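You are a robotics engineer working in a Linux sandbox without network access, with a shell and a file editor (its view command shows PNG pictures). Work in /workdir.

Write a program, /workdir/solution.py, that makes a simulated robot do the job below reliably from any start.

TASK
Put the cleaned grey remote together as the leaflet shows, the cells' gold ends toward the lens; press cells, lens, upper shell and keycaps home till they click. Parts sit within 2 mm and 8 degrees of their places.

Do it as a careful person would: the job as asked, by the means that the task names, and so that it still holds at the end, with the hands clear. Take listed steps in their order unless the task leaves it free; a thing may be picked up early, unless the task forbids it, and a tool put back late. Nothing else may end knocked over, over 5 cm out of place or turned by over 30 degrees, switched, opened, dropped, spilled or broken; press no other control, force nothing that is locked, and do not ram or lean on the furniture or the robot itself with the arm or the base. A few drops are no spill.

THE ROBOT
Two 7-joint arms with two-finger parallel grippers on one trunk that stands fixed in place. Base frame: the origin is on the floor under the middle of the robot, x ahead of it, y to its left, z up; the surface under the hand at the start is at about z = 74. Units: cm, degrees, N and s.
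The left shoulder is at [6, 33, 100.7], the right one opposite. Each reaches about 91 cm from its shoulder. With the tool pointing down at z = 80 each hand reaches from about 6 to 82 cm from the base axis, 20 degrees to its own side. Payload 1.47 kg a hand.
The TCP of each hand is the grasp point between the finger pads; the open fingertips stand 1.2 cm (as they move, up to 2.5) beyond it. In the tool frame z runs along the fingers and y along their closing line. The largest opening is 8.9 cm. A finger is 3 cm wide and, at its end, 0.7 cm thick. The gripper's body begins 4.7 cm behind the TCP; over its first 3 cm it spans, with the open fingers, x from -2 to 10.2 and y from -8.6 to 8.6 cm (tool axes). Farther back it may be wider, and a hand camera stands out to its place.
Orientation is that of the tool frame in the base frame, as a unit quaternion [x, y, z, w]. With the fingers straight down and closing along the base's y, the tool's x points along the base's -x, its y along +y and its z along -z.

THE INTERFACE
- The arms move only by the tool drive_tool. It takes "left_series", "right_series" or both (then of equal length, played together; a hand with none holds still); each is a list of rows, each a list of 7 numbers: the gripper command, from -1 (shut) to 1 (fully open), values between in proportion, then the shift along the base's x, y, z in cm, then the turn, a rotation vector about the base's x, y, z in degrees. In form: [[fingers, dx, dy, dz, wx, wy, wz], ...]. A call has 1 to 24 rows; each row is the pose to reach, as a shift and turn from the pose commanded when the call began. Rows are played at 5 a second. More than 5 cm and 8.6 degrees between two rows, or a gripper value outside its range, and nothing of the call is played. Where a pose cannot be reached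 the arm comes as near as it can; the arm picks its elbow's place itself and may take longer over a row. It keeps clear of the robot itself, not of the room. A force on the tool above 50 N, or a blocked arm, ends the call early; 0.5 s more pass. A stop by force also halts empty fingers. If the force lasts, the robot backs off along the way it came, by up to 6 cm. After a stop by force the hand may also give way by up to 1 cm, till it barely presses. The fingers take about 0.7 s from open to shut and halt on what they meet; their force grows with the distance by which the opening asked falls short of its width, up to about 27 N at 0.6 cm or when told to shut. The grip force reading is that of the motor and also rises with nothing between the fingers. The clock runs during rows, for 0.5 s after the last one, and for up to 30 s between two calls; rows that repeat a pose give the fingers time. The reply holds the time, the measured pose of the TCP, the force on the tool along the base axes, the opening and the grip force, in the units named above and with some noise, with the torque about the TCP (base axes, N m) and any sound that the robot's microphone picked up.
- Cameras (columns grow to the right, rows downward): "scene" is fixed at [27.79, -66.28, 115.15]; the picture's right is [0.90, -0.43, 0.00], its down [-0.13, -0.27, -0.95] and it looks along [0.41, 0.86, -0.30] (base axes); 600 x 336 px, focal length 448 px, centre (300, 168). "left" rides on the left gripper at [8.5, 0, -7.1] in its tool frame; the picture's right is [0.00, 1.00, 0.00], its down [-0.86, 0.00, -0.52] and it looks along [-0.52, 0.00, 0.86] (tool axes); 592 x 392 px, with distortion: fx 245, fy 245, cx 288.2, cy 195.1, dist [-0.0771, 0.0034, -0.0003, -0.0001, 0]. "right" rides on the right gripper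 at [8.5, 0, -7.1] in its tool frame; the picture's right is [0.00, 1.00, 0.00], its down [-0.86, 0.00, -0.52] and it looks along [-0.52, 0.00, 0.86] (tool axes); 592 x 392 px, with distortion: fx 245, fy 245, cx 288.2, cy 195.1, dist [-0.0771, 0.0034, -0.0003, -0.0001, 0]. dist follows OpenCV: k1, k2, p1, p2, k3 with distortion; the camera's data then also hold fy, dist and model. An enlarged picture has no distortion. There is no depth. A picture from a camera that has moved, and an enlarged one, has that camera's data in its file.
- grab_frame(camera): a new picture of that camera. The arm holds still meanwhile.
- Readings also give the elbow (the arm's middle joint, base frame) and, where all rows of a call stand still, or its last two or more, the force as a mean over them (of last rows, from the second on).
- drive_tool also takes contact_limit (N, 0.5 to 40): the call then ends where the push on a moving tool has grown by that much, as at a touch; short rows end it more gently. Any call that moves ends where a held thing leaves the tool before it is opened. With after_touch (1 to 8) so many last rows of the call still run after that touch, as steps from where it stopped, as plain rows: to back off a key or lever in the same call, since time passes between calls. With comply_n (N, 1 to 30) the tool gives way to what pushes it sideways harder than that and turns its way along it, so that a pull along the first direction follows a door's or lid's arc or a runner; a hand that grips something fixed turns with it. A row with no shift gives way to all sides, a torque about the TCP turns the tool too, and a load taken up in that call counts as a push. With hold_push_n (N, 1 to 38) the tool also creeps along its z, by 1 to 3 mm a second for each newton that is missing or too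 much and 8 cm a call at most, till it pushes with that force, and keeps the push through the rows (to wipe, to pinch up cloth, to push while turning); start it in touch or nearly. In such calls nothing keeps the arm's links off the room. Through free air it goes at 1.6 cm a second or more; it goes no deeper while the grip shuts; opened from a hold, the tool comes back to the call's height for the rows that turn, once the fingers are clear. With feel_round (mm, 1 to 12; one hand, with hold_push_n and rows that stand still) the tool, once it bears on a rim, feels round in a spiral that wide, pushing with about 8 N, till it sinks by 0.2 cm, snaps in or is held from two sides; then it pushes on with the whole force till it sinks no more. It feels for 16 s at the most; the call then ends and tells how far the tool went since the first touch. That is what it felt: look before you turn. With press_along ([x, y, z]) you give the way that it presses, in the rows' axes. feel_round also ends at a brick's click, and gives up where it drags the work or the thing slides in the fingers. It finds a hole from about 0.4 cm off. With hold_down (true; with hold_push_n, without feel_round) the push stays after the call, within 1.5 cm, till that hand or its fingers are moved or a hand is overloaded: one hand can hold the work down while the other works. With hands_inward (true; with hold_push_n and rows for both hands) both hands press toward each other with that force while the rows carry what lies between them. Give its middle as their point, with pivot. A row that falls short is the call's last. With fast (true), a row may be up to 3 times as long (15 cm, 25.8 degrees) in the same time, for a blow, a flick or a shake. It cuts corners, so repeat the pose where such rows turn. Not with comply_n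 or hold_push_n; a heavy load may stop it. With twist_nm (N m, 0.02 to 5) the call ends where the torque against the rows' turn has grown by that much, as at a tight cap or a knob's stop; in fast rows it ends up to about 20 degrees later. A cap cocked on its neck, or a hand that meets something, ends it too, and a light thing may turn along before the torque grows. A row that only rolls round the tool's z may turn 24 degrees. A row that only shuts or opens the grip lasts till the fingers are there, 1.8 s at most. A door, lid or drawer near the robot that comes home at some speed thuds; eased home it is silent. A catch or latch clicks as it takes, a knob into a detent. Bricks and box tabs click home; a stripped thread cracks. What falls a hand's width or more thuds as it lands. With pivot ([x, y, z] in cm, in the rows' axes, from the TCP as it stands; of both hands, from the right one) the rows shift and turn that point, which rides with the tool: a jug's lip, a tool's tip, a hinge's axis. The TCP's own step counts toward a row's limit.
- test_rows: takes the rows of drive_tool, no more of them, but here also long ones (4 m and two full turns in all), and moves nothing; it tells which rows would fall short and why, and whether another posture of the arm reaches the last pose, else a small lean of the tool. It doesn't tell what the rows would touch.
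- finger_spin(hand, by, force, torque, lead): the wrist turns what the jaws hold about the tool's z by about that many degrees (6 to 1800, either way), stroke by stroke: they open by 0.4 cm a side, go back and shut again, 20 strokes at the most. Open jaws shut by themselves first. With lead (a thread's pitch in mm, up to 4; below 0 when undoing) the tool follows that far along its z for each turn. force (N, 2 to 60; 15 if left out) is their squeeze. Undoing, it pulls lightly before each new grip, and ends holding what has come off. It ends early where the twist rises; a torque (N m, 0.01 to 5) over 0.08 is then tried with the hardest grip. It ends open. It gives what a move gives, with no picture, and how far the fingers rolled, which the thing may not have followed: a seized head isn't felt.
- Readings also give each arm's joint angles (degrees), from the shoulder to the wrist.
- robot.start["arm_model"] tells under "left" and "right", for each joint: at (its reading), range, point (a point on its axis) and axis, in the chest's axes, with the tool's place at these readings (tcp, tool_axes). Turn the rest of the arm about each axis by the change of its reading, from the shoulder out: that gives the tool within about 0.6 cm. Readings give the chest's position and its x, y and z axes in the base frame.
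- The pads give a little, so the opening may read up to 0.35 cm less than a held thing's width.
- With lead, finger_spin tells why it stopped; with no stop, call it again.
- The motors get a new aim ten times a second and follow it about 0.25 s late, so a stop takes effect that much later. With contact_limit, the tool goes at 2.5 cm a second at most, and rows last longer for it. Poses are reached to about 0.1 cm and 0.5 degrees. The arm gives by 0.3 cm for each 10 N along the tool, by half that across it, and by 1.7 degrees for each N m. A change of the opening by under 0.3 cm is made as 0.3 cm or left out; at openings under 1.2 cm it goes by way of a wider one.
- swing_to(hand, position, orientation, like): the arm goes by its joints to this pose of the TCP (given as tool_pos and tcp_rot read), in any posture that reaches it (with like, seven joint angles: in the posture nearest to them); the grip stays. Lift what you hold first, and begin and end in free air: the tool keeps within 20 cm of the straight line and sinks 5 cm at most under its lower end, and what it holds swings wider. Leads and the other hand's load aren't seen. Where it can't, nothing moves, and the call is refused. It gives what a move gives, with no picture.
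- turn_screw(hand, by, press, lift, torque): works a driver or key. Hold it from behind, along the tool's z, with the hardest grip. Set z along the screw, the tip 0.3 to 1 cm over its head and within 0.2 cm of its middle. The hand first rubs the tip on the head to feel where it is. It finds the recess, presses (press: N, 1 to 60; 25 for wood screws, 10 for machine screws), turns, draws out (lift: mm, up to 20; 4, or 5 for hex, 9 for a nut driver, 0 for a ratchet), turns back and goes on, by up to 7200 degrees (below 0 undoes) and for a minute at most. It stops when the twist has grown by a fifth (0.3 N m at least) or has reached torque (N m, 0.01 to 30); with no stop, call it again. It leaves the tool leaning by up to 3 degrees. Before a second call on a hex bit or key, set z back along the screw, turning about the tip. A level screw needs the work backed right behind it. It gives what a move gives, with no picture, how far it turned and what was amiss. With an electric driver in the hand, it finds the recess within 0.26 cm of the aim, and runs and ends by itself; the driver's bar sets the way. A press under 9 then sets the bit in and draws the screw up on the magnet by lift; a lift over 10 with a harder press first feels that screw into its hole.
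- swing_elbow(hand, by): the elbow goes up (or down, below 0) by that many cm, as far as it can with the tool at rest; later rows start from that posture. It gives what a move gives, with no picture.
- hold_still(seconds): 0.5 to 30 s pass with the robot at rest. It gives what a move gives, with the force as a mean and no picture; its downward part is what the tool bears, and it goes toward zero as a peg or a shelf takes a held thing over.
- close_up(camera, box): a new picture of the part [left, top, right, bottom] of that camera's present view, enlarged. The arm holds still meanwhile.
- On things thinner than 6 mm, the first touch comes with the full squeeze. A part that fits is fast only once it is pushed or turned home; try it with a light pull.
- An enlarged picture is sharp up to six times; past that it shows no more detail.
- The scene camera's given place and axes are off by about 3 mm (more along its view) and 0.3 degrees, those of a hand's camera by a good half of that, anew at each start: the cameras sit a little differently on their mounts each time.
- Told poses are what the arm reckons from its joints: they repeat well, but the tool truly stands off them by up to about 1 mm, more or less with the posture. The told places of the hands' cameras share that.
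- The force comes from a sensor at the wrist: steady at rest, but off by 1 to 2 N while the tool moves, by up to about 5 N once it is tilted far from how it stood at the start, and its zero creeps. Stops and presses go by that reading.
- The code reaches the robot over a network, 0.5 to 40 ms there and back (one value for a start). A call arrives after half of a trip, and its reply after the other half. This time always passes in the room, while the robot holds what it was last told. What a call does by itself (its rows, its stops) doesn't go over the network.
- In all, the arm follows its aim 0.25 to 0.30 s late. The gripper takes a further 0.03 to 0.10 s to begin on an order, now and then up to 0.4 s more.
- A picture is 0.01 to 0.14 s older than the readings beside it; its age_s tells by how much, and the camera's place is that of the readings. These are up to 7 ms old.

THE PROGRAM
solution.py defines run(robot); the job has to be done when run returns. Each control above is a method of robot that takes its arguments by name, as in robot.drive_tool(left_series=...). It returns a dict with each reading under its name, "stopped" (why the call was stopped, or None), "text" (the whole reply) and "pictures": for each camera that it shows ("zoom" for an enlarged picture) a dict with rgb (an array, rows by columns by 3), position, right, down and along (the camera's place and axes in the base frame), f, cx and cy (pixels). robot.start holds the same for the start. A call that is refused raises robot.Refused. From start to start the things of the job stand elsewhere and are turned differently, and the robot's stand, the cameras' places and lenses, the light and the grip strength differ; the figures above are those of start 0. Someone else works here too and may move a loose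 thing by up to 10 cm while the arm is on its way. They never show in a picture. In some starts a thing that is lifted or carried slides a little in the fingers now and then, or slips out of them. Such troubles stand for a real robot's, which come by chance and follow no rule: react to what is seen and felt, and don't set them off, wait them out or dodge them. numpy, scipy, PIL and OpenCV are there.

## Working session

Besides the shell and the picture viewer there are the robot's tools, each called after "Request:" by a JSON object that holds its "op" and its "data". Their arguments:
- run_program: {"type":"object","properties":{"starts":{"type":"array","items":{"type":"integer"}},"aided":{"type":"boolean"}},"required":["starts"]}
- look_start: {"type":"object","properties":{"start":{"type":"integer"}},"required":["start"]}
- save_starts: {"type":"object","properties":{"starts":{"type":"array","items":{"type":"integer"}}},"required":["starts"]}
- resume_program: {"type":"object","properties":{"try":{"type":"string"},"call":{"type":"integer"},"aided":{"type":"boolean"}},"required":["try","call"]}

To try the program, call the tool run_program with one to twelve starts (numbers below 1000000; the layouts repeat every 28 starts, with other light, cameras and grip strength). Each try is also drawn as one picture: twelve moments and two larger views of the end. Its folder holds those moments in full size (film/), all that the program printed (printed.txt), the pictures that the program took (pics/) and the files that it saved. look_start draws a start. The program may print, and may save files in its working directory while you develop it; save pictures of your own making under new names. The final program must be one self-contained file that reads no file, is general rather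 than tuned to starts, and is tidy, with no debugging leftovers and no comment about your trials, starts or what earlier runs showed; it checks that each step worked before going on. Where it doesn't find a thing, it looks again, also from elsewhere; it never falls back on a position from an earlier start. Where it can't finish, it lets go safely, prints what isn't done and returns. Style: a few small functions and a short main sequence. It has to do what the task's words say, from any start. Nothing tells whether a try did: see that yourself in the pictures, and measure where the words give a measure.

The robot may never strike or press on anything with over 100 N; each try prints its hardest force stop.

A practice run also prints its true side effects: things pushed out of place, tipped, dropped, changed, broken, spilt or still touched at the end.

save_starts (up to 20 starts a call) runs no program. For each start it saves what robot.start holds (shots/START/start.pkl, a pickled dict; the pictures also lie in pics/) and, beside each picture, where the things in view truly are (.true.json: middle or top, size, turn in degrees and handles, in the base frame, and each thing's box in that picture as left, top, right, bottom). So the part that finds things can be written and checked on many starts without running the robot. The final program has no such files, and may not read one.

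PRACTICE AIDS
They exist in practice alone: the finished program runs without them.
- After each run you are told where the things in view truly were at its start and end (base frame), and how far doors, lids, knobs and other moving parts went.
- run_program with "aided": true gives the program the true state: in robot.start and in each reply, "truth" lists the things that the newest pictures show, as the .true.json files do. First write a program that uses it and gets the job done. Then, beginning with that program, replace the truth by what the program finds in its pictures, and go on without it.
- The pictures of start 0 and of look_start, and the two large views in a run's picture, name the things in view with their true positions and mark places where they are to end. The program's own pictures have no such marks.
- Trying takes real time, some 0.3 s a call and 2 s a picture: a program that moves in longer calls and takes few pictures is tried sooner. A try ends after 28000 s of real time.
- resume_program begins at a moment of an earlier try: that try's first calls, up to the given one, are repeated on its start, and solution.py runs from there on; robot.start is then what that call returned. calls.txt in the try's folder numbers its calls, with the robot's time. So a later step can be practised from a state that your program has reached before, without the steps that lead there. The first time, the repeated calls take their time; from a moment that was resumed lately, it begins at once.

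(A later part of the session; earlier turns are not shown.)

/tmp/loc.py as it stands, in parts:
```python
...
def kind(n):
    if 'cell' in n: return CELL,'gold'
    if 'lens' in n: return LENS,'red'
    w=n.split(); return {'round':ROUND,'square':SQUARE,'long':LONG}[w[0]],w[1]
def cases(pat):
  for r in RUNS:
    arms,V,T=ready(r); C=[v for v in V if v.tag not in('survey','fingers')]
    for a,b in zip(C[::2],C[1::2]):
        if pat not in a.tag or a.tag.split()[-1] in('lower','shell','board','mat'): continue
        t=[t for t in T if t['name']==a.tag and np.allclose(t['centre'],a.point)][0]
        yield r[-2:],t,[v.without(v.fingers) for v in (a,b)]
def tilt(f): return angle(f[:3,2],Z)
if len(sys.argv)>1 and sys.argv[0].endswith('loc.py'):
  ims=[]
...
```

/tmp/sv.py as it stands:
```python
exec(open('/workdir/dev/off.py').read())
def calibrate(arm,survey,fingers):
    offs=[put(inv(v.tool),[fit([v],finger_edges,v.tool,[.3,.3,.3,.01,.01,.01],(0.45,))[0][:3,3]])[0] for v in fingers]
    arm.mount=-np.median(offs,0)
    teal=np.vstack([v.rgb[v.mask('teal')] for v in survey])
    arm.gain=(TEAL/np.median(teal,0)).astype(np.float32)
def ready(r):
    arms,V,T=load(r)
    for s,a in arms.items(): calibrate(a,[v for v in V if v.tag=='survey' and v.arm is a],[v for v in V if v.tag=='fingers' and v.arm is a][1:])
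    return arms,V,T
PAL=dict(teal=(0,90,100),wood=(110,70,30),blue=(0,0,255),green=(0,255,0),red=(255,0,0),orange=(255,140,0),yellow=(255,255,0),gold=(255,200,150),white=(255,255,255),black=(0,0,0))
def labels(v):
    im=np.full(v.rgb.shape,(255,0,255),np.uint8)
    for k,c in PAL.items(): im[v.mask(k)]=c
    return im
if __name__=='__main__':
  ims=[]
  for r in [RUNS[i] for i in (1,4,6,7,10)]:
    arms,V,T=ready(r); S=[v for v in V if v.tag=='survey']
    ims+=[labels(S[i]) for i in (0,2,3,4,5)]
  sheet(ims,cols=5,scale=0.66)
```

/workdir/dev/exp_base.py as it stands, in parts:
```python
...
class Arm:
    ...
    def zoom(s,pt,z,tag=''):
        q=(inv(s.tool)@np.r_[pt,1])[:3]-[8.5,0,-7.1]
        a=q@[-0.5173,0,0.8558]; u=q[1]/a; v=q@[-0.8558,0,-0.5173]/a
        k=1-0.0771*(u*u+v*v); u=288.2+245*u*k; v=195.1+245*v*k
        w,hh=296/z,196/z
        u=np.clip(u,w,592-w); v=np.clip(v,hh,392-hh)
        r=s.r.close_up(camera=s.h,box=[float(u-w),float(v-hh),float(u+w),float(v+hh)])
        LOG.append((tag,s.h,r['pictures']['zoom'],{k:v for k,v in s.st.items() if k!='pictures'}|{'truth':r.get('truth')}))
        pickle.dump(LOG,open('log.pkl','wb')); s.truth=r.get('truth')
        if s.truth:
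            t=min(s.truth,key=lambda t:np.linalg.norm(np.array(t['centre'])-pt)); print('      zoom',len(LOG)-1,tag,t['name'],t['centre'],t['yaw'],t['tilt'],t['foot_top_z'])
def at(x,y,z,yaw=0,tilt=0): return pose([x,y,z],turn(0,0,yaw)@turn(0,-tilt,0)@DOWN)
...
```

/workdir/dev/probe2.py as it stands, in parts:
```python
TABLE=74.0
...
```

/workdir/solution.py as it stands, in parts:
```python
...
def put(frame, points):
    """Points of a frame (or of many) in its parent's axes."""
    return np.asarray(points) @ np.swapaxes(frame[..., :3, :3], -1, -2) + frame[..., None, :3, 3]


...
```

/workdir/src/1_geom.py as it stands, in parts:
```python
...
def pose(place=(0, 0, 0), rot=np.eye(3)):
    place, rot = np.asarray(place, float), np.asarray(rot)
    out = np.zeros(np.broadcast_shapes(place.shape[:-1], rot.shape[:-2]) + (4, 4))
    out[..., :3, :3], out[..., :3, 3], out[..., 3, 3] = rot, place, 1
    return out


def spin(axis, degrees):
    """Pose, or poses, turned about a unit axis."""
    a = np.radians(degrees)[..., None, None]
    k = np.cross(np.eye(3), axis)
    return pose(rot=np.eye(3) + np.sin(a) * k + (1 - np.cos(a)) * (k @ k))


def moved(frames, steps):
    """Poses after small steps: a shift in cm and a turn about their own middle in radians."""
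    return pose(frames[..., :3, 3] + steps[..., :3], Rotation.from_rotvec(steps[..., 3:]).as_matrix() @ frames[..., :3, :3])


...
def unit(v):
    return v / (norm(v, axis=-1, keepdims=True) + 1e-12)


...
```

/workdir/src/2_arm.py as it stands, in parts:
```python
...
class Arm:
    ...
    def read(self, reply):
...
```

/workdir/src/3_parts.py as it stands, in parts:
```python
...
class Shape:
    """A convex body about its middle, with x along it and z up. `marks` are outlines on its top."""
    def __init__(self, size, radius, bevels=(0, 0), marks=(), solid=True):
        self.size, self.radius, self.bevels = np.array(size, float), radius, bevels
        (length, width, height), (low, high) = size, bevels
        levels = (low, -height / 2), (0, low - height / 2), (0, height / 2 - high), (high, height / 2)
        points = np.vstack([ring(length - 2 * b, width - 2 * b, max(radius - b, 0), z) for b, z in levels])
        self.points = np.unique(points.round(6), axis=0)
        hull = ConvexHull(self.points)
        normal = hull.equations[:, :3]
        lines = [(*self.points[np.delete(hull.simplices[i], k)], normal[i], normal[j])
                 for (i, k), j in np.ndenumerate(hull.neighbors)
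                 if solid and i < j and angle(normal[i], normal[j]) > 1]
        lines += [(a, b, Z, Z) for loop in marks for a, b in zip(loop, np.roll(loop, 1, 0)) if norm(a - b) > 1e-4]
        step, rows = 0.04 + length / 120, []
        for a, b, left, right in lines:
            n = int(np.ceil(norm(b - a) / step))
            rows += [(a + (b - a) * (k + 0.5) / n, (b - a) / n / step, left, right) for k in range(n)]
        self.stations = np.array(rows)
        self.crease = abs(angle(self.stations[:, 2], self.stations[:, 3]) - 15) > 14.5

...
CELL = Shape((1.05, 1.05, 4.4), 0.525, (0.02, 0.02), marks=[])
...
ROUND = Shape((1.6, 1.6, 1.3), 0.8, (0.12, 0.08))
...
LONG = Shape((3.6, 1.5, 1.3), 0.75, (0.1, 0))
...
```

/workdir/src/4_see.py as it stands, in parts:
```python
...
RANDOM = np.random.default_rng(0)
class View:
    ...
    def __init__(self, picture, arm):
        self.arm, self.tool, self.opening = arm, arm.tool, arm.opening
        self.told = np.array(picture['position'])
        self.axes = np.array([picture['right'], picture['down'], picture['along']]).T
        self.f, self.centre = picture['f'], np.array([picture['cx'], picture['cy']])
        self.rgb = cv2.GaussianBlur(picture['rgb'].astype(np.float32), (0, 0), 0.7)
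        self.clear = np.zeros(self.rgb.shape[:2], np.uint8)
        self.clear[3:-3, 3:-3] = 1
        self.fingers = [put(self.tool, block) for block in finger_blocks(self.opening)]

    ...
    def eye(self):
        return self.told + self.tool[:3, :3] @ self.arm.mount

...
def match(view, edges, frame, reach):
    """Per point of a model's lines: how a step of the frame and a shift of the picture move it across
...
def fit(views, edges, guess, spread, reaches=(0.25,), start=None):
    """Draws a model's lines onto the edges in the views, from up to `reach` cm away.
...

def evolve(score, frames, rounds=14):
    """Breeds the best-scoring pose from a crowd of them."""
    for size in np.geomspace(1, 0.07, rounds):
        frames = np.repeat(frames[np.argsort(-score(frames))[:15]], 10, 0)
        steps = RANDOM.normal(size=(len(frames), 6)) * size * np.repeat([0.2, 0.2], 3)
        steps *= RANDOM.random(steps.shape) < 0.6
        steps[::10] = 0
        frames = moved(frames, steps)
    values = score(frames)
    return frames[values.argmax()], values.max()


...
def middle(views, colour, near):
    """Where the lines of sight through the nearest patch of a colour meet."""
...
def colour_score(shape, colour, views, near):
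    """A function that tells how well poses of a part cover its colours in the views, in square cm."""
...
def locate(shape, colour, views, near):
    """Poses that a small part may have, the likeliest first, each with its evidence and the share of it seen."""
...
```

View /tmp/a.png

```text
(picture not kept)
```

```bash
cd /workdir && wc -l src/*.py && sed -n '/^def find_edges/,/^def match/p;/^def locate/,$p' src/4_see.py && ls /tmp/*.py
```

```text
   82 src/1_geom.py
  157 src/2_arm.py
   61 src/3_parts.py
  230 src/4_see.py
  530 total
def find_edges(view, points, along, reach):
    """Looks across projected lines: their pixels and normals, the way to the nearest edge, and its strength."""
    uv = view.project(points)
    tangent = unit(view.project(points + 0.01 * along) - uv)
    normal = tangent[:, ::-1] * [1, -1]
    s = np.arange(-reach - 1.5, reach + 1.6, 0.5)
    line = uv[:, None] + s[:, None] * normal[:, None]
    profile = sum(cv2.remap(view.rgb, (line + t * tangent[:, None]).astype(np.float32), None, cv2.INTER_LINEAR,
                            borderMode=cv2.BORDER_REPLICATE) for t in (-3, -1.5, 0, 1.5, 3))
    profile = np.log(profile / 5 + 12)
    slope, s = norm(profile[:, 4:] - profile[:, :-4], axis=2), s[3:-3]
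    before, here, after = slope[:, :-2], slope[:, 1:-1], slope[:, 2:]
    merit = np.where((here >= before) & (here > after), here / (here + 0.15), 0) * np.exp(-(s / reach) ** 2 * 1.5)
    best = np.arange(len(uv)), merit.argmax(1)
    shift = 0.25 * (before - after)[best] / np.minimum((before - 2 * here + after)[best], -1e-6)
    strength = np.where(merit[best] > 0, here[best] ** 2 / (here[best] ** 2 + 0.07 ** 2), 0)
    return uv, normal, s[best[1]] + np.clip(shift, -0.5, 0.5), strength


def match(view, edges, frame, reach):
def locate(shape, colour, views, near):
    """Poses that a small part may have, the likeliest first, each with its evidence and the share of it seen."""
    centre, score = middle(views, colour, near), colour_score(shape, colour, views, near)
    rough = []
    for attitude in (np.eye(4), spin(X, 90), spin(Y, 90)):
        lean = RANDOM.normal(size=(300, 6)) * [0.15, 0.15, 0.15, 0.4, 0.4, 0] * RANDOM.random((300, 1))
        frames = moved(pose(centre) @ spin(Z, RANDOM.uniform(0, 360, 300)) @ attitude, lean)
        rough.append(evolve(score, frames @ pose([0, 0, -1.5 * (shape is CELL)])))
    best = max(value for _, value in rough)
    found = []
    for frame in [frame for frame, value in rough if value >= best - 0.15 * abs(best)]:
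        for roll in {CELL: [0], LENS: [0, 90, 180, 270]}.get(shape, [0, 180]):
            found.append(fit(views, shape.edges, frame @ spin(X, roll), [0.2] * 3 + [8] * 3, (0.18, 0.08)))
    return sorted(found, key=lambda f: -f.evidence)
/tmp/c.py
/tmp/f.py
/tmp/loc.py
/tmp/s.py
/tmp/sv.py
/tmp/sv2.py
/tmp/t.py
/tmp/z.py
```

```bash
cd /workdir && python3 - <<'E'
s=open('src/4_see.py').read()
a=s.index('    profile = sum(cv2.remap'); b=s.index('def match(')
s=s[:a]+'''    profile = sum(cv2.remap(view.rgb, (line + t * tangent[:, None]).astype(np.float32), None, cv2.INTER_LINEAR,
                            borderMode=cv2.BORDER_REPLICATE) for t in np.arange(-4.5, 5, 1.5)) / 7
    slope, s = norm(profile[:, 4:] - profile[:, :-4], axis=2) / view.grain, s[3:-3]
    before, here, after = slope[:, :-2], slope[:, 1:-1], slope[:, 2:]
    merit = np.where((here >= before) & (here > after), here ** 2 / (here ** 2 + 9), 0) * np.exp(-1.5 * (s / reach) ** 2)
    best = np.arange(len(uv)), merit.argmax(1)
    shift = 0.25 * (before - after)[best] / np.minimum((before - 2 * here + after)[best], -1e-6)
    strength = np.where(merit[best] > 0, 1 - 1 / (1 + (here[best] / 1.5) ** 4), 0)
    return uv, normal, s[best[1]] + np.clip(shift, -0.5, 0.5), strength


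'''+s[b:]
s=s.replace('''        self.clear = np.zeros(''','''        self.grain = 0.3 + np.median(norm(self.rgb[2:] - self.rgb[:-2], axis=2))
        self.clear = np.zeros(''')
s=s.replace('''def evolve(score, frames, rounds=14):''','''def evolve(score, frames, spread):''').replace("np.geomspace(1, 0.07, rounds)","np.geomspace(1, 0.07, 12)").replace("size * np.repeat([0.2, 0.2], 3)","size * spread")
a=s.index('def locate(')
s=s[:a]+'''def locate(shape, colour, views, near):
    """Fits for the ways that a small part may lie, the likeliest first."""
    centre, score = middle(views, colour, near), colour_score(shape, colour, views, near)
    found = []
    for attitude, flat in product((np.eye(4), spin(X, 90), spin(Y, 90)), (True, False)):
        spread = np.array([0.2, 0.2, 0.2, 0 if flat else 0.3, 0 if flat else 0.3, 0.2])
        frames = pose(centre) @ spin(Z, RANDOM.uniform(0, 360, 200)) @ attitude @ pose([0, 0, -1.5 * (shape is CELL)])
        found.append((*evolve(score, moved(frames, RANDOM.normal(size=(200, 6)) * spread), spread), flat))
    best, fits = max(value for _, value, _ in found), []
    for frame, value, flat in found:
        for roll in {CELL: [0], LENS: [0, 90, 180, 270]}.get(shape, [0, 180]) * bool(value >= best - 0.25 * abs(best)):
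            guess, spread = frame @ spin(X, roll), [0.2, 0.2, 0.2, 8, 8, 8]
            if flat:
                bottom = put(guess, shape.points)[:, 2].min()
                level = TABLE if bottom < (TABLE + MAT) / 2 else MAT
                guess, spread = pose([0, 0, level - bottom]) @ guess, [0.2, 0.2, 0.01, 0.02, 0.02, 8]
            result = fit(views, shape.edges, guess, spread, (0.25, 0.1))
            worth = result.evidence * (1 if flat else 0.87) + 15 * len(views) * (score(result.pose[None])[0] - best)
            fits.append(result._replace(evidence=worth))
    return sorted(fits, key=lambda f: -f.evidence)
'''
open('src/4_see.py','w').write(s)
E
python3 /tmp/loc.py green;python3 /tmp/loc.py blue; python3 /tmp/loc.py lens
```

```text
30 long green k tilt 180 180 d [ 0.09 -0.02  0.06] ev 262 q 0.74 cs 4.07 [(216, 0), (96, 12)] 0.8s
31 long green k tilt 90 90 d [-0.04 -0.23  0.04] ev 175 q 0.75 cs 8.24 [(100, 90), (100, 90)] 0.8s
36 long green k tilt 0 2 d [ 0.03 -0.04 -0.03] ev 132 q 0.76 cs 0.98 [(93, 180), (93, 178)] 1.0s
38 long green k tilt 90 90 d [ 0.02 -0.06  0.05] ev 225 q 0.83 cs 2.76 [(126, 94), (126, 94)] 0.8s
39 long green k tilt 29 29 d [ 0.1  -0.1  -0.01] ev 135 q 0.80 cs 2.02 [(87, 150), (80, 151)] 1.0s
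41 long green k tilt 0 1 d [-0.13 -0.03 -0.16] ev 117 q 0.68 cs 3.56 [(107, 178), (107, 178)] 0.9s
43 long green k tilt 0 2 d [ 0.05  0.03 -0.07] ev 140 q 0.75 cs 2.53 [(94, 180), (83, 179)] 1.0s
45 long green k tilt 0 2 d [-0.05 -0.11 -0.2 ] ev 142 q 0.72 cs 3.23 [(110, 180), (98, 180)] 1.0s
46 long green k tilt 0 180 d [-0.1  -0.05  0.05] ev 163 q 0.57 cs 2.76 [(143, 2), (143, 2)] 0.9s
49 long green k tilt 25 155 d [-0.02 -0.01  0.02] ev 155 q 0.65 cs 3.37 [(152, 25), (152, 25)] 0.9s
51 long green k tilt 0 0 d [-0.02 -0.02  0.05] ev 150 q 0.68 cs 3.88 [(121, 179), (121, 179)] 1.0s
54 long green k tilt 0 0 d [-0.03  0.02  0.05] ev 173 q 0.74 cs 2.65 [(128, 179), (128, 179)] 1.0s
56 long green k tilt 0 2 d [ 0.07 -0.05 -0.  ] ev 136 q 0.70 cs 3.28 [(125, 179), (125, 179)] 1.0s
30 long blue ke tilt 0 2 d [ 0.09 -0.06  0.07] ev 142 q 0.72 cs 3.89 [(112, 179), (112, 179)] 1.1s
31 long blue ke tilt 0 1 d [ 0.03 -0.06  0.13] ev 99 q 0.60 cs 6.77 [(63, 179), (62, 179)] 1.1s
36 long blue ke tilt 0 1 d [-0.   -0.02 -0.15] ev 123 q 0.69 cs 2.69 [(91, 178), (91, 178)] 1.0s
38 long blue ke tilt 0 0 d [ 0.01 -0.05  0.05] ev 113 q 0.59 cs 6.81 [(109, 180), (0, 53)] 1.0s
39 long blue ke tilt 0 2 d [ 0.11 -0.12 -0.07] ev 151 q 0.73 cs 1.82 [(115, 179), (113, 179)] 1.0s
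41 long blue ke tilt 0 2 d [-0.06 -0.06 -0.23] ev 147 q 0.73 cs 6.43 [(114, 180), (106, 179)] 1.0s
43 long blue ke tilt 0 2 d [ 0.01  0.02 -0.05] ev 152 q 0.76 cs 3.82 [(106, 178), (94, 180)] 0.9s
45 long blue ke tilt 6 7 d [-0.07 -0.12 -0.23] ev 140 q 0.71 cs 3.17 [(106, 175), (106, 175)] 0.9s
46 long blue ke tilt 0 179 d [-0.02 -0.02  0.11] ev 109 q 0.51 cs 2.72 [(99, 1), (98, 1)] 0.9s
49 long blue ke tilt 0 0 d [ 0.06 -0.11  0.05] ev 163 q 0.74 cs 3.06 [(116, 180), (66, 167)] 0.8s
51 long blue ke tilt 0 2 d [ 0.08 -0.01  0.11] ev 158 q 0.76 cs 2.29 [(101, 179), (101, 179)] 1.0s
54 long blue ke tilt 0 2 d [-0.03  0.06 -0.  ] ev 148 q 0.74 cs 4.11 [(101, 178), (101, 178)] 0.9s
56 long blue ke tilt 0 2 d [-0.05 -0.04 -0.06] ev 134 q 0.70 cs 7.16 [(105, 179), (104, 179)] 0.9s
30 dark red len tilt 0 178 d [ 0.06 -0.04  0.19] ev 135 q 0.62 cs 1.25 [(132, 0), (132, 0)] 1.2s
31 dark red len tilt 180 90 d [ 0.01 -0.07 -0.  ] ev 134 q 0.63 cs 3.46 [(131, 180), (131, 180)] 1.1s
36 dark red len tilt 0 0 d [0.01 0.02 0.05] ev 107 q 0.63 cs 1.10 [(104, 180), (102, 180)] 1.3s
38 dark red len tilt 0 0 d [ 0.06 -0.04 -0.15] ev 130 q 0.76 cs 4.00 [(101, 180), (99, 91)] 1.4s
39 dark red len tilt 90 90 d [ 0.11 -0.3  -0.01] ev 95 q 0.61 cs 6.19 [(63, 90), (59, 90)] 0.9s
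41 dark red len tilt 48 49 d [-0.1  -0.08 -0.28] ev 117 q 0.81 cs 1.42 [(103, 130), (102, 130)] 1.2s
43 dark red len tilt 90 130 d [-0.22 -0.62 -0.58] ev 20 q 0.36 cs 0.28 [(8, 92), (7, 52)] 0.7s
45 dark red len tilt 51 52 d [ 0.05 -0.14 -0.09] ev 113 q 0.64 cs 0.90 [(72, 85), (64, 128)] 1.0s
46 dark red len tilt 90 90 d [-0.03 -0.12 -0.  ] ev 104 q 0.58 cs 2.88 [(99, 90), (86, 90)] 1.3s
49 dark red len tilt 47 48 d [ 0.07 -0.07  0.  ] ev 114 q 0.73 cs 0.87 [(100, 132), (99, 131)] 1.4s
51 dark red len tilt 90 90 d [0.08 0.02 0.  ] ev 135 q 0.64 cs 2.96 [(128, 0), (128, 0)] 1.2s
54 dark red len tilt 0 1 d [0.02 0.07 0.01] ev 114 q 0.72 cs 2.69 [(93, 179), (93, 179)] 1.2s
56 dark red len tilt 0 0 d [ 0.08 -0.17 -0.11] ev 129 q 0.80 cs 1.53 [(113, 87), (100, 180)] 1.1s
```

```bash
cd /workdir && cat > /tmp/geo.py <<'E'
exec(open('/tmp/loc.py').read().split('if len(sys.argv)')[0])
import pickle
pat=sys.argv[1]; data=[]
for r,t,vs in cases(pat):
    if 'cell' in t['name']:
        if abs(t['foot_top_z'][1]-t['foot_top_z'][0])>1.5: continue
    elif t['tilt'] not in (0,90,180) or (r=='43' and 'lens' in pat): continue
    sh,col=kind(t['name']); F=locate(sh,col,vs,np.array(t['centre']))
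    F=[f for f in F if 'cell' in pat or abs(tilt(f.pose)-t['tilt'])<8]
    if F: data.append((vs,F[0].pose))
print(len(data))
def mk(p):
    l,w,h,r,bl,bh,tl,th=p
    if sh in (ROUND,CELL): w=l; r=l/2
    if sh is LONG: r=min(r,w/2)
    s=Shape.__new__(Shape)
    src=open('/workdir/src/3_parts.py').read(); src=src[:src.index('def box')]
    src=src.replace("levels = (low, -height / 2), (0, low - height / 2), (0, height / 2 - high), (high, height / 2)",f"levels = ({bl}, -height / 2), (0, {bh} - height / 2), (0, height / 2 - {th}), ({tl}, height / 2)")
    g=dict(globals()); exec(src,g); return g['Shape']((l,w,h),max(r,0))
def flatten(f):
    k=abs(f[2,:3]).argmax(); a=f[:3,k]*np.sign(f[2,k]); w=np.cross(a,Z)
    if sh in (ROUND,CELL) and k<2: a=unit(f[:3,2]*[1,1,0]); w=np.cross(f[:3,2],a)
    return moved(f,np.r_[0,0,0,w])
data=[(vs,flatten(f)) for vs,f in data]
def total(p):
    s=mk(p); return np.mean([fit(vs,s.edges,f,[.2,.2,.05,.02,.02,3],(0.07,)).share for vs,f in data])
p=np.array([*sh.size,sh.radius,sh.bevels[0],sh.bevels[0],sh.bevels[1],sh.bevels[1]],float); cur=total(p); print(p,cur)
for d in (0.03,0.015):
  for _ in range(2):
    for k in range(8):
        if sh in (ROUND,CELL) and k in (1,3): continue
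        for sg in (1,-1):
            q=p.copy(); q[k]+=sg*d
            if k>3 and min(p[k],p[k^1])==0: q[k^1]=q[k]
            if q[k]<0: continue
            v=total(q)
            if v>cur: p,cur=q,v; break
    print(p,round(cur,3))
E
(python3 /tmp/geo.py long > /tmp/g1; python3 /tmp/geo.py square > /tmp/g2) & (python3 /tmp/geo.py lens > /tmp/g3; python3 /tmp/geo.py white > /tmp/g4; python3 /tmp/geo.py cell >/tmp/g5); wait; tail /tmp/g?
```

```text
==> /tmp/g1 <==
23
[3.6  1.5  1.3  0.75 0.1  0.1  0.   0.  ] 0.6330305176649883
[3.6  1.47 1.33 0.75 0.07 0.1  0.   0.  ] 0.638
[3.57 1.47 1.36 0.75 0.07 0.13 0.   0.  ] 0.68
[3.57 1.47 1.36 0.75 0.07 0.13 0.   0.  ] 0.68
[3.57 1.47 1.36 0.75 0.07 0.13 0.   0.  ] 0.68

==> /tmp/g2 <==
26
[1.6 1.6 1.3 0.3 0.1 0.1 0.  0. ] 0.6366432352015065
[1.6  1.57 1.3  0.3  0.07 0.1  0.   0.  ] 0.668
[1.57 1.57 1.33 0.27 0.07 0.1  0.   0.  ] 0.703
[1.57  1.555 1.33  0.255 0.07  0.085 0.    0.   ] 0.719
[1.57  1.555 1.33  0.24  0.07  0.1   0.    0.   ] 0.724

==> /tmp/g3 <==
9
[2.   0.8  0.9  0.   0.09 0.09 0.   0.  ] 0.6273605592097444
[2.   0.8  0.9  0.   0.09 0.09 0.   0.  ] 0.627
[2.   0.8  0.9  0.   0.09 0.09 0.   0.  ] 0.627
[1.985 0.8   0.9   0.015 0.075 0.09  0.015 0.03 ] 0.67
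[1.985 0.815 0.885 0.03  0.075 0.09  0.015 0.03 ] 0.689

==> /tmp/g4 <==
26
[1.6  1.6  1.3  0.8  0.12 0.12 0.08 0.08] 0.8199887236382281
[1.6  1.6  1.3  0.8  0.09 0.09 0.08 0.08] 0.836
[1.6  1.6  1.3  0.8  0.09 0.09 0.08 0.08] 0.836
[1.615 1.6   1.3   0.8   0.105 0.09  0.08  0.08 ] 0.846
[1.615 1.6   1.3   0.8   0.105 0.09  0.08  0.08 ] 0.846

==> /tmp/g5 <==
22
[1.05  1.05  4.4   0.525 0.02  0.02  0.02  0.02 ] 0.6380404354334371
[1.05  1.05  4.37  0.525 0.05  0.05  0.05  0.02 ] 0.667
[1.05  1.05  4.37  0.525 0.05  0.05  0.05  0.02 ] 0.667
[1.05  1.05  4.355 0.525 0.05  0.05  0.05  0.005] 0.672
[1.05  1.05  4.355 0.525 0.05  0.05  0.05  0.005] 0.672
```

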